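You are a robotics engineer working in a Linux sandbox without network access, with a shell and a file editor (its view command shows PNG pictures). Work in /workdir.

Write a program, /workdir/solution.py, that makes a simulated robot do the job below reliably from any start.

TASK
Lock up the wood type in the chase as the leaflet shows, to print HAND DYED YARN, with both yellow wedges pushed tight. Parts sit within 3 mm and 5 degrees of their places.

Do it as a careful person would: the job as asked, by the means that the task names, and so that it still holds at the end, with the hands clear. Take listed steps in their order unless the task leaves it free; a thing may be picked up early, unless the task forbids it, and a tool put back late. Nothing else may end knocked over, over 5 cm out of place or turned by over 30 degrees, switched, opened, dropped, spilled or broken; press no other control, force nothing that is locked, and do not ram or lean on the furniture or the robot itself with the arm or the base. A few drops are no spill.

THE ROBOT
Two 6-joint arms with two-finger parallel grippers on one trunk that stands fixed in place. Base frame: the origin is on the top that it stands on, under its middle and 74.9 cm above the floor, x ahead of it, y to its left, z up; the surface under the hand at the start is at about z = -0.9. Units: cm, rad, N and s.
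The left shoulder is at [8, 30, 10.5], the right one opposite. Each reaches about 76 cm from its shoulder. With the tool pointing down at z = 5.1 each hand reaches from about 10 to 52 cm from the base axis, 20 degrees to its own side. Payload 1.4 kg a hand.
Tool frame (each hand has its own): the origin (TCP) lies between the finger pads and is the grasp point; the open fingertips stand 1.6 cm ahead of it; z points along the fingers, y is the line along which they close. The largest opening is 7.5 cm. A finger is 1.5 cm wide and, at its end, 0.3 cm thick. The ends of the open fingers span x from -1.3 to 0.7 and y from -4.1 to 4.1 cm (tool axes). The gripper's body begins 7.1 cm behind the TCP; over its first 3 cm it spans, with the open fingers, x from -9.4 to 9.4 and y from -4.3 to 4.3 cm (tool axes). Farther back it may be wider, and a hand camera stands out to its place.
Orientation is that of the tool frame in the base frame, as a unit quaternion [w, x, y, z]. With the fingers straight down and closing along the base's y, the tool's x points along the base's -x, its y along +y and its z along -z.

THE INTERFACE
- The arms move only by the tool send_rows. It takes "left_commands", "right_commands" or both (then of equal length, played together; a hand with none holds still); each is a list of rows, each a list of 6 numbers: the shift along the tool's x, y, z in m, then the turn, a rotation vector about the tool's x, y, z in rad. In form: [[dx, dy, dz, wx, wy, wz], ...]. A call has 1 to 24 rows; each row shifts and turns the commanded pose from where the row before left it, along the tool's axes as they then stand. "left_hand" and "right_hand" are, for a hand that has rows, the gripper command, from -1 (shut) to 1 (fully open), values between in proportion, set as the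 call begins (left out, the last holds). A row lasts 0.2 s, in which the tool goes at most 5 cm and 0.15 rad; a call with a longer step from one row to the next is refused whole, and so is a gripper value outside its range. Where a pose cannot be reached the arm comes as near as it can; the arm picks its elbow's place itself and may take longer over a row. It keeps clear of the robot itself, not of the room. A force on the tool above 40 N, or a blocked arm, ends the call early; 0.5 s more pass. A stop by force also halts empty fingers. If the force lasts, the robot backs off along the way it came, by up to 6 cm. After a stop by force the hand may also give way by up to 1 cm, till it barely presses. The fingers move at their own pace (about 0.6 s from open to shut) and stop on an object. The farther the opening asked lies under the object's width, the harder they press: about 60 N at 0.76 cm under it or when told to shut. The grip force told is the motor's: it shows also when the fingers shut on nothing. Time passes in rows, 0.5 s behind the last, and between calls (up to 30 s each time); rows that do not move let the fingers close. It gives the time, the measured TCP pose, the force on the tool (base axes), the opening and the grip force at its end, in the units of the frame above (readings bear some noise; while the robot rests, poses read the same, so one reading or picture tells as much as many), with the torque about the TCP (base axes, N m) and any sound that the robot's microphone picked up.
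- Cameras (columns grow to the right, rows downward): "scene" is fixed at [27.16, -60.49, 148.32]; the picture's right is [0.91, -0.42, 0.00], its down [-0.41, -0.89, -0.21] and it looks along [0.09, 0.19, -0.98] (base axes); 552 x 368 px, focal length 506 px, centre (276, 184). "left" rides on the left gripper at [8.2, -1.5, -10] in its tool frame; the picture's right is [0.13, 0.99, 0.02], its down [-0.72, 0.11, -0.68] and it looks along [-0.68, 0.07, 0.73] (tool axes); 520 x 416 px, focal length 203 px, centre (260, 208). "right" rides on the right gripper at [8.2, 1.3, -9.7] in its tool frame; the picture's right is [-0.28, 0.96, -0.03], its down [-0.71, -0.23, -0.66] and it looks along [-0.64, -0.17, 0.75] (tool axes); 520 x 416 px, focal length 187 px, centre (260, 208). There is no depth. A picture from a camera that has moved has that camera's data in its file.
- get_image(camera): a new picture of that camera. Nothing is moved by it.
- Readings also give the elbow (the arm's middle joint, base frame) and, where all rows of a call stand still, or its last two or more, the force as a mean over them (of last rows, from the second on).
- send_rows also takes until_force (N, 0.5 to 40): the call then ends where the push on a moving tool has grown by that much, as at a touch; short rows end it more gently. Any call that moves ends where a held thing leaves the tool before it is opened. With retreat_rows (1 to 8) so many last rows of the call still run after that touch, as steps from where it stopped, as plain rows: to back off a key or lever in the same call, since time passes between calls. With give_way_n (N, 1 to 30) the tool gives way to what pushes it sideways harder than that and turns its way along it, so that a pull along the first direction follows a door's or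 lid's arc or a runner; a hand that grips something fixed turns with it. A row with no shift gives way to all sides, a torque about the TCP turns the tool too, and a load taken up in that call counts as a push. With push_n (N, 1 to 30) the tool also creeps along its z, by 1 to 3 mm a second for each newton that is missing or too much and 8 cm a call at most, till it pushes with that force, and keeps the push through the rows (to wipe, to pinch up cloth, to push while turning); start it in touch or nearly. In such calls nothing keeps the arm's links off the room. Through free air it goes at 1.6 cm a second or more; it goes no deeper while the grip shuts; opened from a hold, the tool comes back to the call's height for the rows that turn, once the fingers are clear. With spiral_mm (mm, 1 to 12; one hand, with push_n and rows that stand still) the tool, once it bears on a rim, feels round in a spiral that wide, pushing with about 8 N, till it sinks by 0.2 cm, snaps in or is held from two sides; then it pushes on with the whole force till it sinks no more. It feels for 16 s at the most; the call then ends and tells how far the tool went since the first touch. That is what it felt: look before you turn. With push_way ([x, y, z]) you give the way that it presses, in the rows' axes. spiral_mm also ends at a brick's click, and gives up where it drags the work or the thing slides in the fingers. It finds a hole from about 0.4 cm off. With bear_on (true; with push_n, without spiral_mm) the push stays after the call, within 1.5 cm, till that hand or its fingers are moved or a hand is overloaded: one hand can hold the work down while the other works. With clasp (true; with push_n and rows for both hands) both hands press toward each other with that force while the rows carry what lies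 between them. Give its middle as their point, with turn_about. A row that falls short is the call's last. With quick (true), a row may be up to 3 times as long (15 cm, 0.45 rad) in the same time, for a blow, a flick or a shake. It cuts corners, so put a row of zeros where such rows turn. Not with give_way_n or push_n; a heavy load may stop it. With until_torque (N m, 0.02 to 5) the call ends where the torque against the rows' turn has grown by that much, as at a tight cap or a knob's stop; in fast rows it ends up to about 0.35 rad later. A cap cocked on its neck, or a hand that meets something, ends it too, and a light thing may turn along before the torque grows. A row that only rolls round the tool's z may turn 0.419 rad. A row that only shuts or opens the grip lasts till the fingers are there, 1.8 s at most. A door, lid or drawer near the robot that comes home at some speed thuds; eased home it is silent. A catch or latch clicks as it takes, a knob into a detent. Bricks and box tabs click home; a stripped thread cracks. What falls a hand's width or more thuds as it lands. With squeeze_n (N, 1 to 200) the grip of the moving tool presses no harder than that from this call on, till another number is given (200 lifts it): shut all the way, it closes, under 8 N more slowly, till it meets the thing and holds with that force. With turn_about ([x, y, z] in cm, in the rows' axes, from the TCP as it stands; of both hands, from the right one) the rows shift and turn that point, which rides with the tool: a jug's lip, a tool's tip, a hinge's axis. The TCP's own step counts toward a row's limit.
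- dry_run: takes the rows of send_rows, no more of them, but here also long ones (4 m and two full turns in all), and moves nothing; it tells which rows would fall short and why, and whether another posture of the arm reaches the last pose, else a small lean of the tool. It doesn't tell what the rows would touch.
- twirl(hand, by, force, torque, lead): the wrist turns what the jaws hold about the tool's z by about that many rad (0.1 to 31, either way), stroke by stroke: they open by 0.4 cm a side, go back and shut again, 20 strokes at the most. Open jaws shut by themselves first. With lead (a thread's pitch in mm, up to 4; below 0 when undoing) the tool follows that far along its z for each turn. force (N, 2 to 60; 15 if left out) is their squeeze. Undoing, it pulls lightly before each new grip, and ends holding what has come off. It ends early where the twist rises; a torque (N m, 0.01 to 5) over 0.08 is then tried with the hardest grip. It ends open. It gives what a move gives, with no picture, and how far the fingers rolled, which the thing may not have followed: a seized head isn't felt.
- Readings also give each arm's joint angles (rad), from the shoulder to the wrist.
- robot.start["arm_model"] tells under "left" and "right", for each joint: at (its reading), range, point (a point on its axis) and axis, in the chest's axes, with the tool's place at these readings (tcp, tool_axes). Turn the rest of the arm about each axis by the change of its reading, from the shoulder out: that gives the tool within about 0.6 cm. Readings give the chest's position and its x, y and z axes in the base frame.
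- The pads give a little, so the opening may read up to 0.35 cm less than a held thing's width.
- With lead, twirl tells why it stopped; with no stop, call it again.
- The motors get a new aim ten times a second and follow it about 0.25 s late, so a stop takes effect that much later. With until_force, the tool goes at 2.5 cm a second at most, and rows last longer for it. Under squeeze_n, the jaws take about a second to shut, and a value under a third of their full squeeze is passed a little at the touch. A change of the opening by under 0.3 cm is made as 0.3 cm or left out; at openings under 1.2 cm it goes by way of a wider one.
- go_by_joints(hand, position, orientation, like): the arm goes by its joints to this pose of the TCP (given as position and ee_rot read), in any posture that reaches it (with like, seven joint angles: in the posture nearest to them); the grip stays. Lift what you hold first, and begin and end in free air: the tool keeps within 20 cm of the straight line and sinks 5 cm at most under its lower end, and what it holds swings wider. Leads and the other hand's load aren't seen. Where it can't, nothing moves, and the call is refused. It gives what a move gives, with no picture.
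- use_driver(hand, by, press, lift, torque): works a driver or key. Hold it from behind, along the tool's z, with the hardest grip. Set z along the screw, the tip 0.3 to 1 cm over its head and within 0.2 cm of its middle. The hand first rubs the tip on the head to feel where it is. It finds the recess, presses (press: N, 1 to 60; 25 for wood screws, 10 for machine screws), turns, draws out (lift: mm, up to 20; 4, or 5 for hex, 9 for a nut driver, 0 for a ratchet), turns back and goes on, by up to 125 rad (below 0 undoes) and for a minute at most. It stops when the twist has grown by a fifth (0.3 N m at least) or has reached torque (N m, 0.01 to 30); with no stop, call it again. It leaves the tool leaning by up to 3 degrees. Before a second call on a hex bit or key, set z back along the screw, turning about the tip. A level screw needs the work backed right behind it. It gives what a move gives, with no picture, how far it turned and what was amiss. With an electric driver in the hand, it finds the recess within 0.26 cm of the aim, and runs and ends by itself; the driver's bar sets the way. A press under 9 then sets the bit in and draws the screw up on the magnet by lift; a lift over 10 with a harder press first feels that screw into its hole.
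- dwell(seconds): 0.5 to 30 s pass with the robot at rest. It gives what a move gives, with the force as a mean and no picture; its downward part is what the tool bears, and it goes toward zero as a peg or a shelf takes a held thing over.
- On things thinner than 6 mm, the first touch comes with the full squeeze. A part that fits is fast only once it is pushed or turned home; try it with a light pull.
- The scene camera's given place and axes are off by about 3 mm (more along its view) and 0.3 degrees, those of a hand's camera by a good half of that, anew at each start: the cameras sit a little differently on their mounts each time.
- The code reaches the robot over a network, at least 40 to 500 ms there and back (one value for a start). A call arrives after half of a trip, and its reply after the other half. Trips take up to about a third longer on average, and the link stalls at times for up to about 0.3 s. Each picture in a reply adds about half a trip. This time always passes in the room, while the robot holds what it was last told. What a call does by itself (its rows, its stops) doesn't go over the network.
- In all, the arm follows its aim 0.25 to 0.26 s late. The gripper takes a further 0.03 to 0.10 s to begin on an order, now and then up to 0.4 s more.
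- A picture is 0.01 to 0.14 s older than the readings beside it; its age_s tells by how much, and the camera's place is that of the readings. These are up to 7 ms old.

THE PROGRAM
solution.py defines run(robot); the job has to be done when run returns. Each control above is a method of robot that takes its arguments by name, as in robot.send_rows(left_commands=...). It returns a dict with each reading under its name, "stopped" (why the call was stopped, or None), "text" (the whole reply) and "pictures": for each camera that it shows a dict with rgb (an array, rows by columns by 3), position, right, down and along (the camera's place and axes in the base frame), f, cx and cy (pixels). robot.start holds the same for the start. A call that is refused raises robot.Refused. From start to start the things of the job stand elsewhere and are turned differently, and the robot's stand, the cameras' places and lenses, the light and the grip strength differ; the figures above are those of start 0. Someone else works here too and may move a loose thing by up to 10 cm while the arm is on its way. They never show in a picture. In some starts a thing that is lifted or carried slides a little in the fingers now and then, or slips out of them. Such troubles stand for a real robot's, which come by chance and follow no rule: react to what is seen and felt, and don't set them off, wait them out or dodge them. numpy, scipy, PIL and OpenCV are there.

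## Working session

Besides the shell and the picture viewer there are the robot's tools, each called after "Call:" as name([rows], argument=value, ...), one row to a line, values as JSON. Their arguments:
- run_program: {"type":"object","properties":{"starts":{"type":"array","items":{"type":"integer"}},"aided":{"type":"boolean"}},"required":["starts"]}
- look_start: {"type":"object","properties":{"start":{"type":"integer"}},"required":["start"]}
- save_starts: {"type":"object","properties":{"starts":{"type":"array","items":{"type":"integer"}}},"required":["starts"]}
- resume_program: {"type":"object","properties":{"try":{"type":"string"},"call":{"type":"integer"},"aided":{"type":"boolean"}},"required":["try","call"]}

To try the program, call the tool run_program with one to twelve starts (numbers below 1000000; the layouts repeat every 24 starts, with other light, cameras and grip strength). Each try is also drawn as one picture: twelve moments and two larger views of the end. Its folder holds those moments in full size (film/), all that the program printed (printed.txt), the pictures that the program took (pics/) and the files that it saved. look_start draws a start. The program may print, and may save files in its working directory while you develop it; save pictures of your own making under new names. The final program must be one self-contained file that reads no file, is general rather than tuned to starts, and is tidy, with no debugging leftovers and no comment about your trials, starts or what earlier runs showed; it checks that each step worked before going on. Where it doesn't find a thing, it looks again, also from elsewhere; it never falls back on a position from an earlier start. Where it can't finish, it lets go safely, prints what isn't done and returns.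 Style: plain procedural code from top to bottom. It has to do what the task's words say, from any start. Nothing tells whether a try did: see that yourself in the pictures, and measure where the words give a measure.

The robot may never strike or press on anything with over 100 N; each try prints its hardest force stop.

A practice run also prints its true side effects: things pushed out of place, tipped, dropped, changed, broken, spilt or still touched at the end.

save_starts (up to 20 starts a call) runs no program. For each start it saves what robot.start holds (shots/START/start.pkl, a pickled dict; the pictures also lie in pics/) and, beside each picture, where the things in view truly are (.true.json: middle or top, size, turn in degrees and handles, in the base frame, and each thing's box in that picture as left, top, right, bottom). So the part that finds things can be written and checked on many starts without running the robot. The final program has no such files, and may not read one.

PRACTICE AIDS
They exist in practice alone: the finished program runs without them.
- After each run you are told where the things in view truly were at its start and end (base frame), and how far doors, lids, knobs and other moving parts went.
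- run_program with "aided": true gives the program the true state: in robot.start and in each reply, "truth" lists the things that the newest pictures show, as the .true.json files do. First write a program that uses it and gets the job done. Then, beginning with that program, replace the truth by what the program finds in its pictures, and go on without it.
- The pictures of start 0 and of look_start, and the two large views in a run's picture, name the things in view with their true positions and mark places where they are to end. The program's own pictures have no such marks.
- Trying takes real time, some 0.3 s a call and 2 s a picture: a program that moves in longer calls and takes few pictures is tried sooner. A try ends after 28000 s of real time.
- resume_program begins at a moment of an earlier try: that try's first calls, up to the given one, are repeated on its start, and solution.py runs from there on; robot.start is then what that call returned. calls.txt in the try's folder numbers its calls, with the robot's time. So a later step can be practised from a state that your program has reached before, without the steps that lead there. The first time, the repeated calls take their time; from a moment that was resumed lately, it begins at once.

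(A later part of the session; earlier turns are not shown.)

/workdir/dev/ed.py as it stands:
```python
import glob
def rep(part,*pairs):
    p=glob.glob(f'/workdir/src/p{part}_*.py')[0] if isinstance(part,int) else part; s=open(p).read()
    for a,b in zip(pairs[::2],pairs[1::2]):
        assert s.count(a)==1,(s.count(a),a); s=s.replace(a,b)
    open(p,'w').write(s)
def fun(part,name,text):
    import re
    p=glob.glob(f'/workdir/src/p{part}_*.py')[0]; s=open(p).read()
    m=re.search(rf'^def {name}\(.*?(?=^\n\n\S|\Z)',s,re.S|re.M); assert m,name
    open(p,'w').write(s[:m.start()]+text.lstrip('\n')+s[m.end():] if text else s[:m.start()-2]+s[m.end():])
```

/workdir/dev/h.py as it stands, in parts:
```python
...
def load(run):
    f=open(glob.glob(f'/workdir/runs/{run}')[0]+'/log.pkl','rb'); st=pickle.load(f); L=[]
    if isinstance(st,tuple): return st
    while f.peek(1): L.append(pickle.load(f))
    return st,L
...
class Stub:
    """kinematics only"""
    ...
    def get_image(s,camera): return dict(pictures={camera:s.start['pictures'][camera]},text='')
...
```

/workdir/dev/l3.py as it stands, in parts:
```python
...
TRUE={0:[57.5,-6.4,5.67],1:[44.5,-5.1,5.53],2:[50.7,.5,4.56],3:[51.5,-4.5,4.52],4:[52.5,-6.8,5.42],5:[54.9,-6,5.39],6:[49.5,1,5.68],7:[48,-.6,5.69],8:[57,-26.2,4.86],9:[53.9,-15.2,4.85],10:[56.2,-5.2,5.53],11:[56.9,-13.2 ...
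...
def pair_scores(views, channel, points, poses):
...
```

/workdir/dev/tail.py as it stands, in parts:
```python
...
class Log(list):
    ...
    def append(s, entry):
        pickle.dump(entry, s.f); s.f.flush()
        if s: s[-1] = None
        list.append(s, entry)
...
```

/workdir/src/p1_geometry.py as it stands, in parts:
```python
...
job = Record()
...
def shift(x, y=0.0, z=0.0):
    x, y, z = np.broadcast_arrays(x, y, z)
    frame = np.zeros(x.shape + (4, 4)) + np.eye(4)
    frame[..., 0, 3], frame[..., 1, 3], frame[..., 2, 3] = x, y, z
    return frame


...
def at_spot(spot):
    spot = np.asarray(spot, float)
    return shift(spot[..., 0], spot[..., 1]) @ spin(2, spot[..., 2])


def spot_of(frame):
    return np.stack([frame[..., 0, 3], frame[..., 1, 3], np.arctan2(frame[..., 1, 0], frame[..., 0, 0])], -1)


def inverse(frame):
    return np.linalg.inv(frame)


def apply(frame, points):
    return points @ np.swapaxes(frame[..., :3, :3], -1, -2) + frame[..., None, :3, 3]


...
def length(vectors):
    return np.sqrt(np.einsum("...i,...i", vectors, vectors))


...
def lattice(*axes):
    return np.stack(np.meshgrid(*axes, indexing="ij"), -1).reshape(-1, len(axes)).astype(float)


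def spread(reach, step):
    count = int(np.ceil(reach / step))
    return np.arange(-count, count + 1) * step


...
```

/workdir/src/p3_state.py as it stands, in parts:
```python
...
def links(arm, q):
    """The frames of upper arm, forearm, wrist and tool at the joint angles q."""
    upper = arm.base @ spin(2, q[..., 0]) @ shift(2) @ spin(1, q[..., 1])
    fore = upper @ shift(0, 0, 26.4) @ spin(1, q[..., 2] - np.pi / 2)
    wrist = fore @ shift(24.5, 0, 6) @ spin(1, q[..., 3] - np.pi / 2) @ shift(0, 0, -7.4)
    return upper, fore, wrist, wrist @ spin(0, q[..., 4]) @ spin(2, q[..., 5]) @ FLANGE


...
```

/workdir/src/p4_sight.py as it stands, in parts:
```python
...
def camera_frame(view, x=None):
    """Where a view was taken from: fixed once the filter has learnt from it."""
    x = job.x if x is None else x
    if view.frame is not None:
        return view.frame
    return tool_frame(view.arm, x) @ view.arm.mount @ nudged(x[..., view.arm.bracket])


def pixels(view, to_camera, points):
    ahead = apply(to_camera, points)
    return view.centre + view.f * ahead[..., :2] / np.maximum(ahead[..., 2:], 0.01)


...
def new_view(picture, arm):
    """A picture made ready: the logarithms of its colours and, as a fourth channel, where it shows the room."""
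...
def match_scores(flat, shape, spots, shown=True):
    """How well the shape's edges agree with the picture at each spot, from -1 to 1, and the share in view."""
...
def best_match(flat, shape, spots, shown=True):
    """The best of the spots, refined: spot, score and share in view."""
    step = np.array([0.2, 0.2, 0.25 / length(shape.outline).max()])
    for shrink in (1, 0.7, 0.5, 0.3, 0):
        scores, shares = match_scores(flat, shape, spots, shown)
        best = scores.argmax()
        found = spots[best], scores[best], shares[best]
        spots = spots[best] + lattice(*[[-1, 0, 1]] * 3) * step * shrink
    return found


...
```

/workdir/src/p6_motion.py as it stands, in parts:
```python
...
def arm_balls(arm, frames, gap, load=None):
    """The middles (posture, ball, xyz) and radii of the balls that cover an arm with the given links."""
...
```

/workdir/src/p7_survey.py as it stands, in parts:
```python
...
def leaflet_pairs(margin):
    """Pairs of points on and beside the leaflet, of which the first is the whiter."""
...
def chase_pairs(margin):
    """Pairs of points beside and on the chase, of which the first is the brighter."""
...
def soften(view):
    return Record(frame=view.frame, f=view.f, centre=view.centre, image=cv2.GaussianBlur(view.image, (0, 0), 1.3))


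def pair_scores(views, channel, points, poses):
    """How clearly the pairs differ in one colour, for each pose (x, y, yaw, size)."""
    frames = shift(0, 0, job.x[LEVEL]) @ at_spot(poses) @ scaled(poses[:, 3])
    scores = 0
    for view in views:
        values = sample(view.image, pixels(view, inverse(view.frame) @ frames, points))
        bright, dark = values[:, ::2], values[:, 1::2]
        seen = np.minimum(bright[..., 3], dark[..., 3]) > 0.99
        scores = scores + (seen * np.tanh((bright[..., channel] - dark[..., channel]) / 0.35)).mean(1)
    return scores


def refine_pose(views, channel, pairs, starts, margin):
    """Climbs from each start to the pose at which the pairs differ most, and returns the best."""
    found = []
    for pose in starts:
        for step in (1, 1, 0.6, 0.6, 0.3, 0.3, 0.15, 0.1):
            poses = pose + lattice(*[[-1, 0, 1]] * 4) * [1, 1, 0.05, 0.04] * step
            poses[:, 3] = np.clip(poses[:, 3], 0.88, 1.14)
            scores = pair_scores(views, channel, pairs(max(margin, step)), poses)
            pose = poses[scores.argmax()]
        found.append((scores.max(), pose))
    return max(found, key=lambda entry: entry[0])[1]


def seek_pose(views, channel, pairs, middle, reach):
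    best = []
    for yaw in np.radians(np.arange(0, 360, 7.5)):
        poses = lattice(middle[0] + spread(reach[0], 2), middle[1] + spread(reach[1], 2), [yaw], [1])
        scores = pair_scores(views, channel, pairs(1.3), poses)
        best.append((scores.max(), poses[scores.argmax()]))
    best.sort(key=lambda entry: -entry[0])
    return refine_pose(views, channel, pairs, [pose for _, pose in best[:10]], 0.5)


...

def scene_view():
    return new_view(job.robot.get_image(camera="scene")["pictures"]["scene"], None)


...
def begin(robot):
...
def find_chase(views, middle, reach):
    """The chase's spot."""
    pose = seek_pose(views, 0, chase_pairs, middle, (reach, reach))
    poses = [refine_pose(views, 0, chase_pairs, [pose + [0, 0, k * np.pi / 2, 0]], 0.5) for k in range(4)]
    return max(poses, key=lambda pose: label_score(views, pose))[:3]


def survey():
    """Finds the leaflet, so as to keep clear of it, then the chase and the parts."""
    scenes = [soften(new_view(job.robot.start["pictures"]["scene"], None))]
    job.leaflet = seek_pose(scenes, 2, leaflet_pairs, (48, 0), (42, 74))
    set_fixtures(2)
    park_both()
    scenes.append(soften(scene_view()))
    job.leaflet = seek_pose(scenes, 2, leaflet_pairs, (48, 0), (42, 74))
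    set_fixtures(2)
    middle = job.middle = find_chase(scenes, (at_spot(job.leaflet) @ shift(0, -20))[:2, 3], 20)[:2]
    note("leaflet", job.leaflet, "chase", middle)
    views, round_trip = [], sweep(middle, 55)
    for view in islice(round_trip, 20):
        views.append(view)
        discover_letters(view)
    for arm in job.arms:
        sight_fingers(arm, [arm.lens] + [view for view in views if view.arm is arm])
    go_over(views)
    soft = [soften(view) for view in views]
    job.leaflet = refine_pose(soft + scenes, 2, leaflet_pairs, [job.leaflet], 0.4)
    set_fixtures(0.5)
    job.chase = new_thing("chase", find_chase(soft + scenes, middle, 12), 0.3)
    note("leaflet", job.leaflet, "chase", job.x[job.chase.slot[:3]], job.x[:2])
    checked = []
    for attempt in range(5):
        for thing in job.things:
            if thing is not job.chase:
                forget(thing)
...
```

View /workdir/runs/045_start85/film.png

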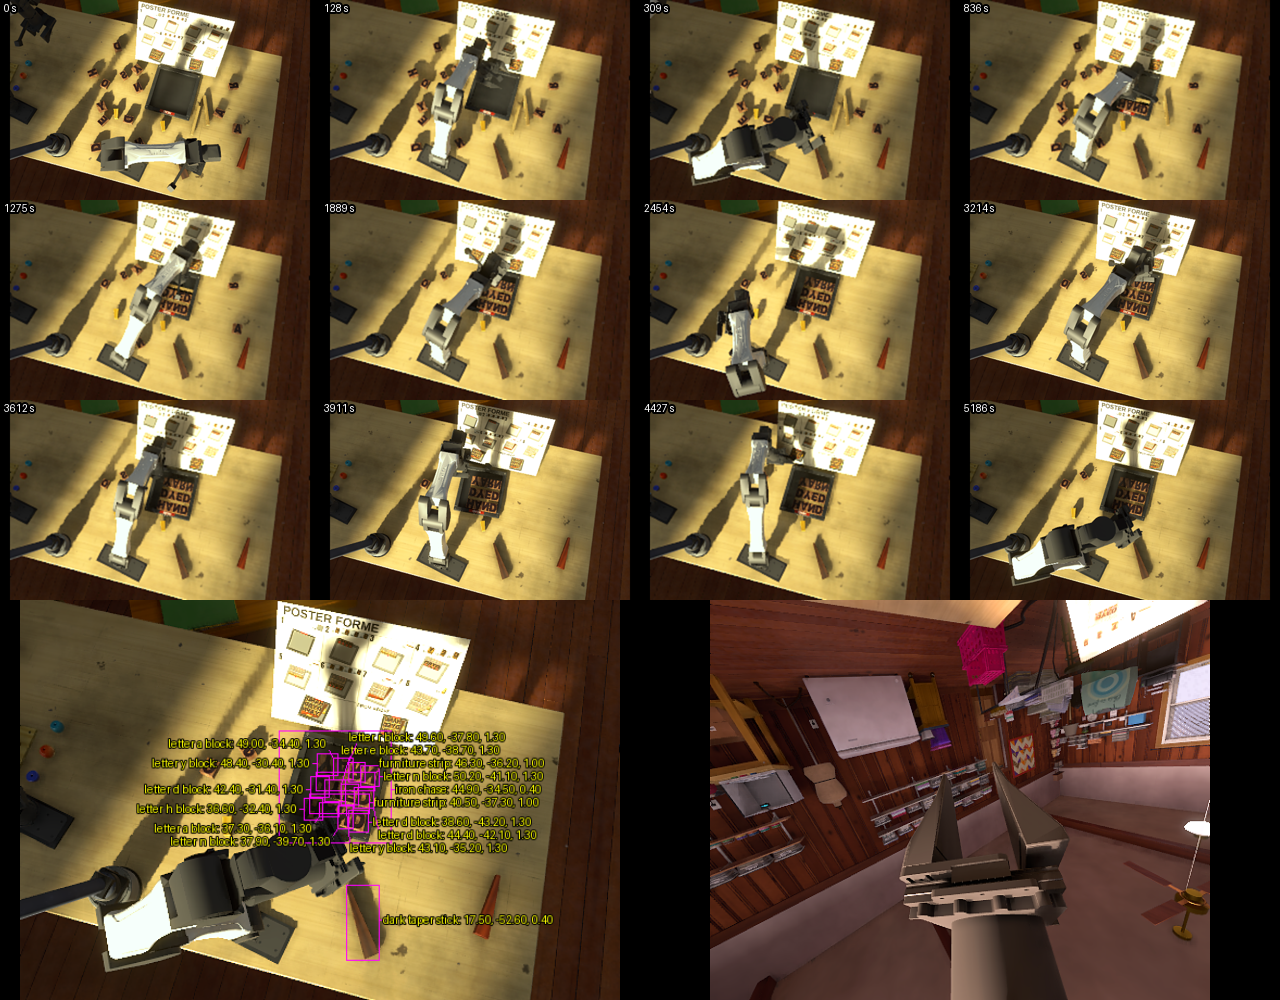

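```bash
cd /workdir; cat > /tmp/e.py <<'E'
exec(open('dev/ed.py').read())
rep('src/p7_survey.py',
'''    return Record(frame=view.frame, f=view.f, centre=view.centre, image=cv2.GaussianBlur(view.image, (0, 0), 1.3))
''','''    return Record(frame=camera_frame(view), f=view.f, centre=view.centre,
                  image=cv2.GaussianBlur(view.image, (0, 0), 1.3))
''',
'''        scores = scores + (seen * np.tanh((bright[..., channel] - dark[..., channel]) / 0.35)).mean(1)
''','''        contrasts = seen * np.tanh((bright[..., channel] - dark[..., channel]) / 0.35)
        scores = scores + 2 * contrasts.mean(1) / (1 + seen.mean(1))
''',
'''def refine_pose(views, channel, pairs, starts, margin):
    """Climbs from each start to the pose at which the pairs differ most, and returns the best."""
    found = []
    for pose in starts:
        for step in (1, 1, 0.6, 0.6, 0.3, 0.3, 0.15, 0.1):
            poses = pose + lattice(*[[-1, 0, 1]] * 4) * [1, 1, 0.05, 0.04] * step
            poses[:, 3] = np.clip(poses[:, 3], 0.88, 1.14)
            scores = pair_scores(views, channel, pairs(max(margin, step)), poses)
            pose = poses[scores.argmax()]
        found.append((scores.max(), pose))
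    return max(found, key=lambda entry: entry[0])[1]


def seek_pose(views, channel, pairs, middle, reach):
    best = []
    for yaw in np.radians(np.arange(0, 360, 7.5)):
        poses = lattice(middle[0] + spread(reach[0], 2), middle[1] + spread(reach[1], 2), [yaw], [1])
        scores = pair_scores(views, channel, pairs(1.3), poses)
        best.append((scores.max(), poses[scores.argmax()]))
    best.sort(key=lambda entry: -entry[0])
    return refine_pose(views, channel, pairs, [pose for _, pose in best[:10]], 0.5)
''','''def refine_pose(views, channel, pairs, pose, margin):
    """Climbs to the pose at which the pairs differ most."""
    for step in (1, 1, 0.6, 0.6, 0.3, 0.3, 0.15, 0.1):
        poses = pose + lattice(*[[-1, 0, 1]] * 4) * [1, 1, 0.05, 0.04] * step
        poses[:, 3] = np.clip(poses[:, 3], 0.88, 1.14)
        pose = poses[pair_scores(views, channel, pairs(max(margin, step)), poses).argmax()]
    return pose


def likely_poses(views, channel, pairs, middle, reach):
    """The poses round a middle at which the pairs differ most, and their scores."""
    best = []
    for yaw in np.radians(np.arange(0, 360, 7.5)):
        poses = lattice(middle[0] + spread(reach[0], 2), middle[1] + spread(reach[1], 2), [yaw], [0.97, 1.07])
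        scores = pair_scores(views, channel, pairs(1.3), poses)
        best.append((scores.max(), poses[scores.argmax()]))
    best.sort(key=lambda entry: -entry[0])
    poses = np.array([refine_pose(views, channel, pairs, pose, 0.5) for _, pose in best[:15]])
    return poses, pair_scores(views, channel, pairs(0.5), poses) / len(views)


def find_leaflet(scenes, close_views):
    """The leaflet's pose. As an arm may hide much of it, it also counts that the hands' cameras show it, and that it
    faces something like the chase."""
    poses, scores = likely_poses(scenes, 2, leaflet_pairs, (48, 0), (42, 74))
    scores = scores + 0.7 * pair_scores(close_views, 2, leaflet_pairs(2), poses)
    fronts = lattice(spread(12, 2), spread(12, 2), np.arange(0, 1.5, 0.13))
    aside = 0.03 * np.maximum(length(fronts[:, :2]) - 6, 0)
    for i, pose in enumerate(poses):
        chases = np.c_[spot_of(at_spot(pose) @ shift(0, -21) @ at_spot(fronts)), np.ones(len(fronts))]
        scores[i] += 0.7 * (pair_scores(scenes, 0, chase_pairs(1.3), chases) / len(scenes) - aside).max()
    return poses[scores.argmax()]
''',
'''def scene_view():
    return new_view(job.robot.get_image(camera="scene")["pictures"]["scene"], None)
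''','''def scene_view(reply=None):
    """The scene camera's view, new or from a reply, with the arms left out."""
    view = new_view((reply or job.robot.get_image(camera="scene"))["pictures"]["scene"], None)
    free, to_camera = np.ones(view.image.shape[:2], np.uint8), inverse(view.frame)
    for arm in job.arms:
        points, radii = arm_balls(arm, links(arm, arm.q), arm.gap)
        for middle, radius in zip(pixels(view, to_camera, points), view.f * radii / apply(to_camera, points)[:, 2]):
            cv2.circle(free, middle.round().astype(int).tolist(), int(abs(radius)) + 1, 0, -1)
    view.image[..., 3] = free
    return view
''',
'''    pose = seek_pose(views, 0, chase_pairs, middle, (reach, reach))
    poses = [refine_pose(views, 0, chase_pairs, [pose + [0, 0, k * np.pi / 2, 0]], 0.5) for k in range(4)]
''','''    poses, scores = likely_poses(views, 0, chase_pairs, middle, (reach, reach))
    poses = [refine_pose(views, 0, chase_pairs, poses[scores.argmax()] + [0, 0, k * np.pi / 2, 0], 0.5)
             for k in range(4)]
''',
'''    scenes = [soften(new_view(job.robot.start["pictures"]["scene"], None))]
    job.leaflet = seek_pose(scenes, 2, leaflet_pairs, (48, 0), (42, 74))
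''','''    scenes, close_views = [soften(scene_view(job.robot.start))], [soften(arm.lens) for arm in job.arms]
    job.leaflet = find_leaflet(scenes, close_views)
''',
'''    job.leaflet = seek_pose(scenes, 2, leaflet_pairs, (48, 0), (42, 74))
''','''    job.leaflet = find_leaflet(scenes, close_views)
''',
'''leaflet_pairs, [job.leaflet], 0.4)''','''leaflet_pairs, job.leaflet, 0.4)''')
E
python /tmp/e.py; cat > dev/l1.py <<'E'
exec(open('/workdir/dev/l3.py').read().split('def masked')[0])
def one(s):
    st=pickle.load(open(f'/workdir/shots/{s}/start.pkl','rb')); begin(Stub(st)); t=time.time()
    p=find_leaflet([soften(scene_view(st))],[soften(a.lens) for a in job.arms]); tp=np.array(TRUE[int(s)%24]); d=spot_of(inverse(at_spot(tp))@at_spot(p))
    return [int(s),int(s)%24,*d,p[3],time.time()-t]
S=sys.argv[1:] or sorted((d for d in os.listdir('shots') if d.isdigit()),key=int)
R=np.array(Pool(2).map(one,S)); print(R[np.argsort(-length(R[:,2:5]*[1,1,20]))[:8]])
E
python dev/l1.py
```

```text
[[1215.     15.     -0.75   -1.45   -0.01    1.08    1.87]
 [1260.     12.      0.96    1.35    0.      0.96    1.9 ]
 [1216.     16.     -1.11    0.83   -0.02    1.1     1.93]
 [1218.     18.     -1.27   -0.6     0.      1.05    1.79]
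 [  45.     21.      0.85   -0.1     0.05    0.99    2.53]
 [1219.     19.      0.13    1.24    0.      1.05    1.96]
 [1217.     17.     -1.08    0.53    0.      1.02    1.83]
 [1236.     12.      0.31    1.1     0.02    0.97    1.96]]
```

```bash
cd /workdir; cat src/p9*.py
```

```text
# ---------------------------------------------------------------- pushing parts home

SNUG, TIGHT = 4, 16  # the forces on the wedges


def off_place(step, thing):
    """How far a part is from a step's place, along the chase's axes: x, y and yaw."""
    off = spot_of(inverse(in_chase([*step.spot[:2], 0])) @ thing_frame(thing))
    return np.r_[off[:2], wrap(off[2] - step.spot[2], thing.shape.period)]


def shortfall(step):
    """How far a step's part has yet to be pushed."""
    off = off_place(step, step.thing)[:2]
    return -off @ spin(2, step.spot[2])[:2, 0] if step.kind == "wedge" else (off * [1, -1]).max()


def run_up(thing):
    return 0.3 if "taper" in thing.kind else 0.55


def plan_push(thing, way, distance):
    """To push a part one way: the arm, the frame of its shut fingers as they touch, and how far they can go.
    None if they have no room."""
    frame = thing_frame(thing)
    corners = footprint(thing.kind, spot_of(frame))
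    side = (outward(corners) @ way).argmin()
    inward, ends = -outward(corners)[side], corners[[side, (side + 1) % 4]]
    half = length(ends[1] - ends[0]) / 2
    face = shift(*ends.mean(0), frame[2, 3]) @ spin(2, np.arctan2(inward[1], inward[0]))
    levels = [0.55, 0.95, 1.35] if "taper" in thing.kind or not thing.seated else [0.55]
    yaw, lean, tilt, aside, height = lattice(np.arange(8) * np.pi / 4, [-0.3, -0.15, 0, 0.15, 0.3, 0.45, 0.6],
                                             spread(0.5, 0.17), spread(2, 1) * max(0.25, 0.22 * half), levels).T
    tools = spin(1, -lean) @ spin(0, tilt) @ spin(2, yaw) @ DOWN @ shift(0, 0, -1.5)
    points = apply(tools, SHUT_BALLS[:, :3])
    lift = height * job.x[SIZE] - (points[..., 2] - SHUT_BALLS[:, 3]).min(1)
    heights, fronts = points[..., 2] + lift[:, None], points[..., 0] + SHUT_BALLS[:, 3]
    lead, tip_lead = (np.where(heights < top, fronts, -9).max(1)
                      for top in (thing.shape.top * job.x[SIZE], height[:, None] + 0.65))
    tools = face @ shift(-lead, aside, lift) @ tools
    astray = np.where(heights < height[:, None] + 0.65, abs(points[..., 1] + aside[:, None]), 9).min(1)
    awkward = (3 * np.maximum(lead - tip_lead, 0) + 5 * (height - 0.55) ** 2
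               + 2 * lean ** 2 + 3 * tilt ** 2 + 1.2 * abs(np.sin(2 * yaw))
               + 2 * (aside / max(half, 1)) ** 2 + 8 * np.maximum(astray + 0.2 - half, 0) + tried_before(tools))
    awkward[lead < -1] = np.inf  # the fingertips would pass over the part
    plans = []
    for arm in job.arms:
        costs = awkward + strain(arm, None, shift(*(-run_up(thing) * way)) @ tools, 0) + 2 * (not arm.at_work)
        fair = np.argsort(costs)[:150]
        for far in [distance, *np.arange(1.5, distance - 1.5, 1.5)]:
            total = (costs[fair] + 0.5 * strain(arm, thing, shift(*(far * way)) @ tools[fair], 0)
                     + 2 * (distance - far) ** 0.5)
            plans.append((total.min(), arm, tools[fair[total.argmin()]], far))
    cost, *plan = min(plans, key=lambda plan: plan[0])
    note("push plan", plan[0].name, cost, plan[2])
    return plan if np.isfinite(cost) else None


def get_behind(thing, way, distance):
    """Brings shut fingers down behind a part. Returns the plan for the push, brought up to date."""
    plan, back = plan_push(thing, way, distance), -run_up(thing) * way
    if not plan:
        raise Trouble(f"the fingers find no room beside the {thing.kind}")
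    arm, tool, far = plan
    beside = inverse(thing_frame(thing)) @ tool
    travel(arm, reachable(arm, shift(*back, 2.8) @ tool), 0)
    look(arm)
    tool = thing_frame(thing) @ beside
    descend(arm, shift(*back, 2.2) @ tool, 0.15)
    glide(arm, shift(*back) @ tool, within=0.25)
    return arm, tool, far


def back_off(arm, way):
    tool = shift(*(-0.4 * way)) @ tool_frame(arm)
    glide(arm, shift(0, 0, [0, HOVER]) @ tool, within=np.inf)


def push_home(step, axis):
    """Pushes a part to the left wall (axis 0) or to the head (axis 1), and a little the other way too."""
    homeward = (thing_frame(job.chase)[:2, :2] * [-1, 1]).T
    way, distance = homeward[axis], max((off_place(step, step.thing)[:2] * [1, -1])[axis], 0)
    arm, tool, _ = get_behind(step.thing, way, distance)
    glide(arm, [tool, shift(*((distance + 0.7) * way + 0.35 * homeward[1 - axis])) @ tool], 0.35)
    note("pushed", axis, distance)
    if step.pushes[axis] > 2:
        job.failed.append(tool)
    back_off(arm, way)
    closed = off_place(step, step.thing) * [1 - axis, axis, 0.8]
    job.x[step.thing.slot[:3]] -= thing_frame(job.chase)[:3, :3] @ closed
    loosen(step.thing, 0.2 + 0.2 * distance, 0.2 / length(step.thing.shape.outline).max())
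    check_on(arm, step.thing)


def press(arm, line, way, force):
    """Presses the fingertips with a force (x, y, z), keeping them on the line that runs one way through a tool
    frame. Returns how far along it they are."""
    off = (apply(tool_frame(arm), TIP) - apply(line, TIP))[0]
    astray = off - (off @ way) * way
    q = reachable(arm, shift(*(off - astray)) @ line)
    lead = leverage(arm, q, force - 0.25 * length(force) * np.tanh(astray / 0.5))
    aim = q + arm.bias + lead + FRICTION_LAG * np.tanh(lead * STIFFNESS / length(force) / 10) / 2
    send(arm, [*np.linspace(arm.aim, aim, 4)[1:], aim])
    return (apply(tool_frame(arm), TIP) - apply(line, TIP))[0] @ way


def relax(arm):
    send(arm, np.linspace(arm.aim, arm.q, 5)[1:])


def drive_wedge(step):
    """Pushes a wedge along its wall until it goes no farther under the step's force, bearing down on it so that
    it does not climb. Where the hand lacks room for the whole way, it pushes part of the way."""
    place, wedge = in_chase(step.spot), step.thing
    way = place[:3, 0]
    distance = max((place - thing_frame(wedge))[:3, 3] @ way, 0)
    arm, tool, far = get_behind(wedge, way[:2], distance)
    if far < distance:
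        glide(arm, [tool, shift(*(far * way)) @ tool], 0.4)
        back_off(arm, way[:2])
        job.x[wedge.slot[:2]] += (far - 0.4) * way[:2]
        loosen(wedge, 0.4, 0.05)
        check_on(arm, wedge)
        return
    home = shift(*((place - thing_frame(wedge)) @ [-2.15, 0, 0, 1])[:2]) @ tool
    glide(arm, [tool, shift(*(0.4 * way)) @ home], 0.4)
    for force in [*np.arange(3, step.force, 2.5), step.force]:
        along = press(arm, home, way, force * (way - [0, 0, 0.4]))
        note("press", force, along, apply(inverse(place) @ tool_frame(arm), TIP)[0], place[:3, :3].T @ LOG[-1]["r"][arm.name + "_wrist_force"])
        if along > 0.9:
            break
    relax(arm)
    glide(arm, shift(*((along - 0.9) * way)) @ home, 0.4)
    rise(arm, HOVER)
    job.x[wedge.slot[:3]] = spot_of(shift(*(min(along, 0) * way)) @ place)
    reset_doubt(wedge, [0.3, 0.3, 0.04, 0.12, 0.01, 0.04])
    may_have_slid(way * (0.1 + max(along, 0)) * step.force / TIGHT)
    step.pushes[0] += 1
    step.firm = force > (SNUG + TIGHT) / 2
    check_on(arm, wedge, 1 + (step.force == TIGHT))


def may_have_slid(move):
    """Allows for the whole forme having been pushed along or turned."""
    for share, turn in ((1, 0), (0, length(move) / 20)):
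        change = np.zeros(len(job.x))
        for thing in forme():
            x, y = job.x[thing.slot[:2]] - job.x[job.chase.slot[:2]]
            change[thing.slot[:3]] = share * move + turn * np.array([-y, x, 1])
        job.cov += np.outer(change, change)


def end_lifts(wedge):
    """How far a wedge's two ends stand above the chase's floor."""
    return apply(inverse(in_chase([0, 0, 0])) @ thing_frame(wedge), lattice([-2.15, 2.15], [0], [0]))[:, 2]


def get_on_top(thing, along):
    """Brings shut fingers down to just above a part's top. Returns the arm and the frame in which they touch it."""
    top = apply(shape_frame(thing), np.array([[along, 0, thing.shape.top]]) + [*thing.shape.outline.mean(0), 0])[0]
    yaw, tilt = lattice(spread(3, 0.25), spread(0.6, 0.1)).T
    tools = shift(*top) @ spin(2, yaw) @ DOWN @ spin(1, tilt) @ shift(0, 0, -1.6)
    costs = np.array([strain(arm, thing, tools, 0) + 3 * abs(tilt) + (not arm.at_work) for arm in job.arms])
    if np.isinf(costs.min()):
        raise Trouble(f"the top of the {thing.kind} cannot be reached")
    arm, tool = job.arms[costs.min(1).argmin()], tools[costs.min(0).argmin()]
    travel(arm, reachable(arm, shift(0, 0, 2.5) @ tool), 0)
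    descend(arm, shift(0, 0, 0.5) @ tool, 0.15)
    return arm, tool


def tamp(wedge):
    """Presses down a wedge that has climbed."""
    (arm, tool), down = get_on_top(wedge, 2 * end_lifts(wedge).argmax() - 1), np.array([0, 0, -1.0])
    for force in (3, 8, 14, 20):
        press(arm, tool, down, force * down)
    relax(arm)
    rise(arm, HOVER)
    lay(wedge, job.x[wedge.slot[:3]])


def nudge(thing, tries):
    """Moves a part that is hemmed in to where it has more room: from behind if the fingers fit, else by its top."""
    rim = apply(shape_frame(thing), skin(thing.shape)) * [1, 1, 0] + [0, 0, job.x[LEVEL] + 1.3]
    moves = np.vstack([1.8 * COMPASS, 3 * COMPASS]) @ thing_frame(job.chase)[:3, :3].T
    room = room_around(rim + np.linspace(moves / 3, moves, 3)[:, :, None], 0, [thing])
    merits = job.chance.normal(room.mean((0, 2)) + room[-1].mean(1), 0.01 * min(tries, 5) ** 2)
    moves = moves[np.argsort(-merits), :2]
    for move in 1.8 * unit(moves[:4]):
        if plan_push(thing, unit(move), length(move)):
            arm, tool, far = get_behind(thing, unit(move), length(move))
            glide(arm, [tool, shift(*(far * unit(move))) @ tool], 0.35)
            note("shove", thing.kind, move, far)
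            break
    else:
        (arm, tool), move = get_on_top(thing, 0), moves[0]
        note("nudge", thing.kind, move)
        glide(arm, tool, 0.3, force=(0, 0, -4))
        glide(arm, shift(*move) @ tool, 0.4, force=(0, 0, -4))
    job.failed.append(tool)
    rise(arm, HOVER)
    job.x[thing.slot[:2]] += 0.7 * move
    lose(thing, 1.5)


# ---------------------------------------------------------------- the job

def check_on(arm, thing, count=1, stray=2):
    """Looks at a part so many times, and from elsewhere if need be. One that does not show counts as lost."""
    before, views = job.looks, [look(arm)]
    while len(views) < (count if thing.seen > before else 4) and views[-1]:
        views.append(look_closely(job.x[thing.slot[:3]], views))
    if thing.seen <= before:
        lose(thing, stray)
        raise Trouble(f"the {thing.kind} is gone")


def find_chase_again():
    """Looks for a chase that may have been moved, with what lies in it."""
    spot, before = job.x[job.chase.slot[:3]], job.looks
    views = list(islice(sweep(spot[:2], 20), 4))
    if job.chase.seen <= before:
        move = at_spot(find_chase([soften(view) for view in views + [scene_view()]], spot, 12)) @ inverse(at_spot(spot))
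        note("chase moved", spot_of(move @ at_spot(spot)) - spot)
        for thing in forme():
            job.x[thing.slot[:3]] = spot_of(move @ thing_frame(thing))
            loosen(thing, 0.5, 0.05)
        go_over(views)
    job.chase.misses = 0


def search_for(kind, middle, radius, count):
    """Looks for one more part of a kind, in so many views round a middle. True if it is found."""
    family, lack = next(kinds for kinds in FAMILIES if kind in kinds), lacking(kind)
    views = list(islice(sweep(middle, radius), count))
    for find in take_stock(views, [family], job.chase)[:3] if views else []:
        if lacking(kind) >= lack:
            for _ in range(2):
                views += filter(None, [look_closely(find.spot, views)])
            take_stock(views[-3:], [family], job.chase)
    go_over(views[-5:])
    return lacking(kind) < lack


def leaflet_steps():
    """The parts in the leaflet's order, with their spots in the chase, whose head is at +y."""
    steps = []
    (left, foot), (right, head) = -INSIDE / 2, INSIDE / 2
    y = head
    for line in LINES:
        if line != LINES[0]:
            steps.append(("strip", [left + 6.705, y - STRIP_WIDTH / 2, 0]))
            y -= STRIP_WIDTH
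        x = left
        for letter in line:
            steps.append((letter, [x + LETTER_WIDTH[letter] / 2, y - LETTER_LENGTH / 2, 0]))
            x += LETTER_WIDTH[letter]
        y -= LETTER_LENGTH
    steps += [("dark taper", [x + 1.553, head - 7.475, -np.pi / 2]), ("red taper", [left + 6.68, y - 1.475, 0]),
              ("wedge", [right - 0.86, head - 7.475, np.pi / 2 - HALF_TAPER]),
              ("wedge", [left + 6.68, foot + 0.86, np.pi + HALF_TAPER])]
    return [Record(kind=kind, spot=np.array(spot), thing=None, done=False, force=SNUG, fetches=0, drags=0, landings=0,
                   stuck=0, inspections=0, pushes=[0, 0], firm=False) for kind, spot in steps]


def loose_parts(step):
    return [thing for thing in job.things if upright_kind(thing) == step.kind
            and not any(thing is other.thing for other in job.steps if other is not step)]


def fetch(step):
    """Takes up the handiest part for a step, or first draws it to where it can be taken."""
    for _ in range(2):
        for thing in job.things:
            if (not loose_parts(step) and step.kind in LETTERS and thing.kind in LETTERS
                    and lacking(thing.kind) < 0 and not thing.seated):
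                read_again(thing)
        if not loose_parts(step):
            search_for(step.kind, job.middle, 55, 24)
    if not loose_parts(step):
        raise GiveUp(f"no {step.kind} is to be seen")
    if any(near_place(step, thing) for thing in loose_parts(step)):
        return
    parts = sorted(loose_parts(step), key=lambda thing: -thing.trust)
    in_the_way = [thing for thing in parts if job.x[thing.slot[3]]]
    parts = in_the_way or parts[:max(len(parts) + min(lacking(step.kind), 0), 1) + step.stuck // 4]
    set_fixtures(max(0.5 - 0.25 * step.stuck, -0.25))
    plans = [(*(plan_pick(step, thing) if thing.kind == step.kind else plan_turn(thing)), thing) for thing in parts]
    cost, arm, hold, easiest, thing = min(plans, key=lambda plan: plan[0])
    if step.kind in FAMILIES[1] and thing.kind != step.kind and not in_the_way and roll_over(thing):
        return
    if np.isinf(cost) or easiest > 3.5 + step.drags and remoteness(thing_frame(thing)[None, :3, 3]) > 2:
        drag_cost, *plan = min(((*plan_drag(thing), thing) for thing in parts if not job.x[thing.slot[3]]),
                               key=lambda plan: plan[0], default=[np.inf])
        if drag_cost < min(6 + 1.5 * step.stuck, 20):
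            note("drag", step.kind, job.x[thing.slot[:3]], easiest, drag_cost, plan[2])
            step.drags += 1
            drag(*plan)
            return
    if np.isinf(cost):
        step.stuck, step.pushes = step.stuck + 1, [0, 0]
        if job.x[thing.slot[3]] or thing.kind != step.kind:
            return nudge(thing, step.stuck)
        raise Trouble(f"the {step.kind} cannot be reached")
    note("fetch", step.kind, job.x[thing.slot[:3]], arm.name, cost, "at", hold[:3, 3], "z", hold[:3, 2], "y", hold[:3, 1])
    step.thing, step.fetches, step.landings, step.pushes = thing, step.fetches + 1, 0, [0, 0]
    take_up(arm, thing, hold)


def near_place(step, thing):
    """Whether a part lies in the chase so that pushing will bring it to a step's place."""
    off = off_place(step, thing)
    return (thing.kind == step.kind and thing.seated and abs(off[2]) < 0.4
            and length(off[:2]) < (7.5 if step.kind == "wedge" else 2.6))


def advance(step):
    """Does the next thing that a step needs. True when it needs nothing more."""
    if step.thing and step.thing.holder:
        arm = step.thing.holder
        if step.thing.kind != step.kind:
            turn_up(step.thing)
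            return False
        deliver(step, step.thing)
        check_on(arm, step.thing)
        return False
    step.thing = next((thing for thing in loose_parts(step) if near_place(step, thing)), None)
    if step.thing is None:
        note("off", step.kind, "loose")
        fetch(step)
        return False
    off = off_place(step, step.thing)
    note("off", step.kind, off * [1, 1, 57.3], end_lifts(step.thing) if step.kind == "wedge" else "")
    if step.kind == "wedge":
        if step.pushes[1] < 2 and end_lifts(step.thing).max() > 0.25:
            step.pushes = [0, step.pushes[1] + 1]
            tamp(step.thing)
        elif step.pushes[0] < (3 if shortfall(step) > (0.25 if step.force == TIGHT else 3) else 1):
            drive_wedge(step)
        else:
            return True
        return False
    if (off[:2] * [1, -1]).min() < -0.33 and step.inspections < 2:
        step.inspections += 1
        inspect(step.thing)
        return False
    gaps = off[:2] * [1, -1] + abs(off[2]) - np.interp(step.pushes, [0, 1, 3, 4], [0.15, 0.22, 0.35, 0.9])
    if gaps.max() > 0:
        step.pushes[gaps.argmax()] += 1
        push_home(step, gaps.argmax())
    elif step.kind == "dark taper" and step.inspections < 5 and is_perched(step):
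        step.inspections += 1
        inspect(step.thing)
    else:
        return True
    return False


def regroup():
    """After a trouble, gets the hands clear and checks on whatever is in doubt."""
    for arm in job.arms:
        if arm.held and arm.gap < 0.4:
            thing = arm.held
            let_go(thing)
            lose(thing, 4)
        recover(arm)
        if tool_frame(arm)[2, 3] < job.x[LEVEL] + HOVER + 1:
            rise(arm, job.x[LEVEL] + HOVER + 2.5 - tool_frame(arm)[2, 3])
    if job.chase.misses > 2:
        find_chase_again()
    for thing in job.things:
        if any(step.done and thing is step.thing for step in job.steps):
            continue
        if thing.empty_grips > 1:
            job.phantoms.append(footprint(thing.kind, job.x[thing.slot[:3]]))
            forget(thing)
        elif thing.misses > 2 and thing is not job.chase and not any(arm.held for arm in job.arms):
            check_on(max(job.arms, key=lambda arm: arm.at_work), thing, stray=0)


def carry_out(step):
    trouble = None
    for _ in range(60):
        try:
            if trouble:
                regroup()
            trouble = None
            find_lost()
            step.done = advance(step)
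            if step.done:
                return
        except Trouble as new_trouble:
            trouble = new_trouble
            note("TROUBLE", trouble)
    raise GiveUp(trouble or f"the {step.kind} will not go into its place")


def still_done(step):
    return step.done and any(thing is step.thing for thing in job.things) and near_place(step, step.thing)


def lock_up():
    """Puts the parts in, with the wedges snug, and then pushes the wedges tight."""
    for _ in range(2 * len(job.steps)):
        to_do = [step for step in job.steps if not still_done(step)]
        if to_do:
            carry_out(to_do[0])
        elif job.steps[-1].force < TIGHT:
            for step in job.steps[-2:]:
                step.force, step.done, step.pushes = TIGHT, False, [0, 0]
    for step in job.steps:  # dev
        note("end", step.kind, off_place(step, step.thing) * [1, 1, 57.3], end_lifts(step.thing) if step.kind == "wedge" else "")


def put_aside(arm):
    """Sets down on the table what a hand still holds."""
    for _ in range(4):
        try:
            regroup()
            if arm.held:
                frames, costs = free_frames(arm.held)
                frame = frames[(costs + strain(arm, arm.held, frames @ hold_of(arm.held), arm.gap + 1.5)).argmin()]
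                set_down(arm.held, lambda _: shift(0, 0, [0.5, -0.15]) @ frame, False)
            return
        except Trouble:
            continue


def run(robot):
    begin(robot)
    try:
        survey()
        lock_up()
    except (GiveUp, Trouble) as reason:
        print("Giving up:", reason)
    for arm in job.arms:
        if arm.held:
            put_aside(arm)
    park_both()
    for number, step in enumerate(job.steps, 1):
        # The dark taper shows poorly in the chase, but its wedge gets home only if the taper is home too.
        if not still_done(step) or step.kind != "dark taper" and abs(shortfall(step)) > 0.3:
            print(f"Not done: part {number} ({step.kind}) is not in its place.")
        elif step.kind == "wedge" and not step.firm:
            print(f"Not done: part {number} (wedge) is not tight.")
```

```bash
cd /workdir; sed -n 45,178p src/p5*.py; cat dev/build.py | head -60
```

```text
    weights = min(1, (12 if thing.kind == "chase" else 7) / good.sum()) / (0.3 + (grain * edges[:, 7]) ** 2)
    return points[good], (uv + across * offset[:, None])[good], across[good], weights[good]


def trial_states():
    """The states that are in doubt, and the estimate followed by a small change of each of them."""
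    open_ = np.flatnonzero(np.diag(job.cov) > 0)
    return open_, np.vstack([job.x, job.x + 1e-5 * np.eye(len(job.x))[open_]])


def least_score(kind):
    return 0.4 if kind in LETTERS or kind == "chase" else 0.33


def follow(view, thing, open_, trials):
    """The frame in which a known thing shows in a view, or None."""
    frame = shape_frame(thing)
    grain = sharpness(view, frame)
    if grain < (2.5 if thing.kind == "chase" else 3.2):
        return None
    points, shown = edges_in_view(view, thing.shape, frame, thing)
    to_camera = inverse(camera_frame(view, trials)) @ shape_frame(thing, trials)
    if (shown * sample(view.image, pixels(view, to_camera[0], points))[:, 3]).mean() < 0.1:
        return None
    eye = inverse(to_camera[0])[:3, 3]
    rays = apply(inverse(to_camera[0]), to_camera[:, :3, 3]) - eye
    drift = (eye - rays * eye[2] / rays[:, 2:])[1:, :2] / 1e-5
    doubt = np.sqrt(np.trace(drift.T @ job.cov[np.ix_(open_, open_)] @ drift))
    turn_doubt = np.sqrt(job.cov[thing.slot[2], thing.slot[2]]) + 0.015 * doubt
    distance, angle = min(0.3 + 2 * doubt, 4), min(0.03 + 2 * turn_doubt, 0.6)
    flat = flatten(view, frame, thing.shape.top, abs(thing.shape.outline).max(0) + distance + 5)
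    for extra in (0, 1):
        spot, score, share = best_match(flat, thing.shape,
                                        spots_around(thing.shape, 0, distance + extra, angle + 0.2 * extra), shown)
        if score > least_score(thing.kind) + 0.1 * extra or share < 0.6:
            break
    else:
        thing.misses += grain > 5 and share > 0.75
        return None
    if (score < least_score(thing.kind) + 0.2 * extra * (share < 0.6)
            or share < min(0.6, (0.15 if thing.kind == "chase" else 0.35) + 0.4 * doubt)):
        return None
    if (thing.seated and thing.kind in GLOW
            and mean_colour(view, to_camera[0] @ at_spot(spot), thing.shape.face) @ GLOW[thing.kind] < -0.15):
        return None
    if length(spot[:2]) > 1 and any(other.kind == thing.kind and other is not thing and not other.holder and
                                    length((thing_frame(other)
                                            - frame @ at_spot(spot))[:2, 3]) < 1.2 for other in job.things):
        return None
    if length(spot[:2]) > 0.3 + 3 * doubt or abs(spot[2]) > 0.07 + 3 * turn_doubt:
        if share < 0.7 or grain < 5 or score < 0.55:
            thing.misses += grain > 5 and share > 0.75
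            return None
        loosen(thing, length(spot[:2]), abs(spot[2]))
    thing.score, thing.misses, thing.seen = score, 0, job.looks
    return frame @ at_spot(spot)


def correct(view, matches):
    """The filter's update from things with the frames in which they show."""
    open_, trials = trial_states()
    prior, cov = job.x[open_], job.cov[np.ix_(open_, open_)]
    from_room = inverse(camera_frame(view, trials))
    varied = [from_room @ shape_frame(thing, trials) for thing, _ in matches]
    gain = cov
    for round_, reach in enumerate((0.3, 0.25, 0.2)):
        sets, slopes = [], []
        for (thing, frame), to_camera in zip(matches, varied):
            wide = 1 + (thing.kind == "chase") * (2 - round_) * 25 * np.sqrt(cov[SIZE, SIZE])
            found = measure_edges(view, thing, shape_frame(thing) if round_ else frame, reach * wide)
            if found:
                across = (pixels(view, to_camera, found[0]) * found[2]).sum(-1)
                slopes.append((across[1:] - across[0]).T / 1e-5)
                sets.append((thing, *found))
        if not sets:
            break
        slopes, weights = np.vstack(slopes), np.concatenate([found[4] for found in sets])
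        for step in range(4):
            from_room = inverse(camera_frame(view))
            misfit = np.concatenate([((pixels(view, from_room @ shape_frame(thing), points) - uv) * across).sum(1)
                                     for thing, points, uv, across, _ in sets])
            usual = 1e3 if round_ == step == 0 else max(1, 2 * np.median(abs(misfit)))
            weighed = slopes.T * weights / (1 + (misfit / usual) ** 2)
            gain = np.linalg.solve(np.eye(len(cov)) + cov @ (weighed @ slopes), cov)
            job.x[open_] = prior + gain @ (weighed @ (slopes @ (job.x[open_] - prior) - misfit))
        view.misfit = np.median(abs(misfit))  # dev
    job.cov[np.ix_(open_, open_)] = (gain + gain.T) / 2


def take_in(view):
    """Finds the known things in a view and learns from them."""
    job.looks += 1
    for thing in job.things:
        loosen(thing, 0.012, 0.012 / length(thing.shape.outline).max())
    for letters in (True, False):
        open_, trials = trial_states()
        matches = [(thing, follow(view, thing, open_, trials)) for thing in job.things
                   if (thing.kind in LETTERS) == letters and not thing.holder]
        correct(view, [(thing, frame) for thing, frame in matches if frame is not None])
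    view.frame = camera_frame(view)


def look(arm):
    view = new_view(job.robot.get_image(camera=arm.name)["pictures"][arm.name], arm)
    take_in(view)
    return view


def check_hold(view, thing):
    """Sees whether a held part has slid down in the fingers. Returns how clearly it shows there."""
    tool, frame = tool_frame(thing.holder), thing_frame(thing)
    drop, along, swing = lattice(np.arange(-0.5, 1.8, 0.07), spread(0.3, 0.1), spread(0.24, 0.03)).T
    pivot = tool @ shift(*TIP[0])
    frames = pivot @ spin(1, swing) @ inverse(pivot) @ shift(*np.outer(tool[:2, 0], along), -drop) @ frame
    agree, count = wire_scores(view, wire_field(view, 0.8), thing.shape.wires, frames @ scaled(job.x[SIZE]))
    scores = agree / (count + 2) - 0.08 * np.tanh(abs(drop) / 0.3) - 0.3 * abs(along) - 0.4 * abs(swing)
    held = apply(inverse(frames) @ tool, TIP)[:, 0, 2] < thing.shape.top * job.x[SIZE] + 0.4
    slid = drop[np.where(held, scores, -9).argmax()]
    note("slid", slid, scores.max(), scores[abs(drop) < 0.15].max())
    if abs(slid) > 0.35:
        thing.grip = inverse(tool) @ shift(0, 0, -slid) @ frame
    return scores.max()


def note_joints(arm, q):
    """Takes new joint readings; the errors that belong to one posture fade with the way gone."""
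    keep = np.exp(-(length(q - arm.q) / 0.8) ** 0.7)
    job.x[arm.wobble] *= keep
    job.cov[arm.wobble] *= keep
    job.cov[:, arm.wobble] *= keep
    job.cov[arm.wobble, arm.wobble] += (1 - keep ** 2) * WOBBLE ** 2
    arm.q = q


"""build.py [dev|final] [extra dev file]"""
import sys,glob,re
src=''.join(open(f).read() for f in sorted(glob.glob('/workdir/src/p*.py')))
if sys.argv[1]=='final':
    src=''.join(l for l in src.splitlines(True) if not l.lstrip().startswith('note(') and not l.rstrip().endswith('# dev'))
elif sys.argv[1]=='resume':
    import pickle,base64
    S=pickle.load(open(f'/workdir/runs/{sys.argv[2]}/snaps.pkl','rb')); n=max(k for k in S if k<=int(sys.argv[3])); print('call',n)
    src+=open('/workdir/dev/tail.py').read()+f"BLOB = {base64.b64encode(S[n])!r}\ndef main(robot):\n    restore(robot, BLOB)\n    lock_up()\n"+''.join(open(f).read() for f in sys.argv[4:])
else:
    src+=open('/workdir/dev/tail.py').read()+''.join(open(f).read() for f in sys.argv[2:])
compile(src,'solution.py','exec'); open('/workdir/solution.py','w').write(src); print(len(src.splitlines()),'lines')
```

```bash
cd /workdir; cat > /tmp/e.py <<'E'
exec(open('dev/ed.py').read())
rep('src/p4_sight.py',
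'''        scores, shares = match_scores(flat, shape, spots, shown)
        best = scores.argmax()
''','''        scores, shares = np.hstack([match_scores(flat, shape, spots[first:first + 1000], shown)
                                    for first in range(0, len(spots), 1000)])
        best = scores.argmax()
''')
E
ls src; python /tmp/e.py; cat dev/tail.py; dmesg 2>/dev/null | tail -3; cat /sys/fs/cgroup/memory.events /sys/fs/cgroup/memory.peak 2>/dev/null
```

```text
p1_geometry.py
p2_parts.py
p3_state.py
p4_sight.py
p5_track.py
p6_motion.py
p7_survey.py
p8_carry.py
p8z_fallen.py
p9_forme.py


# ======== development only
import pickle, time, traceback
np.set_printoptions(precision=2, suppress=True, linewidth=200, legacy="1.25")
import faulthandler, resource
class Log(list):
    f = open("log.pkl", "wb")
    def append(s, entry):
        pickle.dump(entry, s.f); s.f.flush()
        if s: s[-1] = None
        list.append(s, entry)
LOG, NOTES, LIMIT = Log(), open("notes.txt", "w"), 2000
faulthandler.enable(NOTES)
def note(*a):
    print(f"{len(LOG)} " + " ".join(f"{v:.2f}" if isinstance(v, float) else str(v) for v in a), file=NOTES, flush=True)
class Logged:
    def __init__(s, robot): s.robot, s.start, s.Refused = robot, robot.start, robot.Refused
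    def __getattr__(s, name):
        def call(**kw):
            if len(LOG) > LIMIT: raise KeyboardInterrupt("cut off")
            try: r = getattr(s.robot, name)(**kw)
            except s.Refused as e:
                LOG.append(dict(name=name, kw=kw, refused=str(e))); note("REFUSED", name, e); raise
            if name == "get_image": TRUTH[:] = TRUTH[-4:] + [r.get("truth", [])]
            c = dict(r); c["pictures"] = {k: {**p, "rgb": cv2.imencode(".png", p["rgb"])[1]} for k, p in r.get("pictures", {}).items()}
            LOG.append(dict(name=name, kw=kw, r=c, x=job.x.copy(), things=[(t.kind, t.slot, thing_frame(t), bool(t.holder)) for t in job.things]))
            if r.get("stopped") or "out of reach" in r["text"]: note("STOP", r["stopped"], r["text"][-420:].replace("\n", " "))
            return r
        return call
SNAPS = {}
def snap():
    import zlib
    keep = [(a.lens, a.window) for a in job.arms]
    for a in job.arms: a.lens = Record(f=a.lens.f, centre=a.lens.centre)
    SNAPS.setdefault(len(LOG), zlib.compress(pickle.dumps({k: v for k, v in vars(job).items() if k not in ("robot", "postures")}), 1))
    for a, k in zip(job.arms, keep): a.lens, a.window = k
def keep_case(kind, views, middle, stray, but=None):
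    snap(); pickle.dump(dict(call=len(LOG), kind=kind, middle=middle, stray=stray, but=but and but.slot[0], truth=[l for l in TRUTH[-4:]],
        views=[dict(arm=v.arm.name, f=v.f, rgb=v.rgb, centre=v.centre, frame=v.frame, gap=v.gap, q=v.q) for v in views]), CASES); CASES.flush()
CASES, TRUTH = open("cases.pkl", "wb"), []
plain_advance = advance
def advance(step):
    snap()
    return plain_advance(step)
def restore(robot, blob):
    import zlib, base64
    job.robot, job.chance = robot, np.random.default_rng(0)
    state = pickle.loads(zlib.decompress(base64.b64decode(blob)))
    job.arms = state["arms"]; job.postures = random_postures(); vars(job).update(state)
plain_run = globals().get("run")
def run(robot):
    t0, c0 = time.time(), time.process_time()
    pickle.dump(dict(robot.start), Log.f)
    try: (globals().get("main") or plain_run)(Logged(robot))
    except BaseException as e: print("CRASH", repr(e)[:200]); note(traceback.format_exc())
    finally:
        print("calls", len(LOG), "real %.0f cpu %.0f mem %d" % (time.time() - t0, time.process_time() - c0, resource.getrusage(0).ru_maxrss // 1024))
        pickle.dump(SNAPS, open("snaps.pkl", "wb"))
```

```bash
cd /workdir; cat dev/pm.py; grep -n " 18[0-9][0-9]\.[0-9] s" runs/045_start85/calls.txt | head -2; ls runs/045_start85/pics | grep scene.png | sort -n | tr '\n' ' '; ls runs/045_start85/pics | sort -n | tail -1
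```

```text
# pm.py RUN FROM TO [scale] [cols] : montage of the program's pictures
import sys,glob,os,cv2,numpy as np
run,a,b=sys.argv[1],int(sys.argv[2]),int(sys.argv[3]); k=float(sys.argv[4]) if len(sys.argv)>4 else .5; c=int(sys.argv[5]) if len(sys.argv)>5 else 5
num=lambda f:int(os.path.basename(f).split('_')[0]); ims=[]
for f in sorted(glob.glob(f'runs/{run}/pics/*.png'),key=num):
    if a<=num(f)<=b and 'scene' not in f:
        im=cv2.resize(cv2.imread(f)[::-1,::-1][90:],None,fx=k,fy=k,interpolation=cv2.INTER_AREA); im=(255*(im/255)**.7).astype(np.uint8); cv2.putText(im,os.path.basename(f)[:-4],(2,12),0,.45,(0,255,255)); ims.append(im)
print(len(ims)); ims+=[ims[0]*0]*(-len(ims)%c); cv2.imwrite('v/a.png',np.vstack([np.hstack(ims[i:i+c]) for i in range(0,len(ims),c)]))
701:701 1800.0 s get_image
702:702 1804.0 s send_rows
000_scene.png 004_scene.png 005_scene.png 717_scene.png 794_scene.png 857_scene.png 942_scene.png 1011_scene.png 1088_scene.png 1125_scene.png 1162_scene.png 1263_scene.png 1323_scene.png 1412_scene.png 1442_scene.png 1471_scene.png 1505_scene.png 1534_scene.png 1724_scene.png 1786_scene.png 1934_left.png
```

```bash
cd /workdir; python dev/pm.py 045_start85 690 860 0.5 6; python dev/build.py dev; (python dev/ver.py 045_start81 045_start82 045_start83 045_start84 045_start87 045_start88 045_start96 045_start103 > v/ver045.txt 2>&1 &) 
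```

```text
65
2721 lines
```

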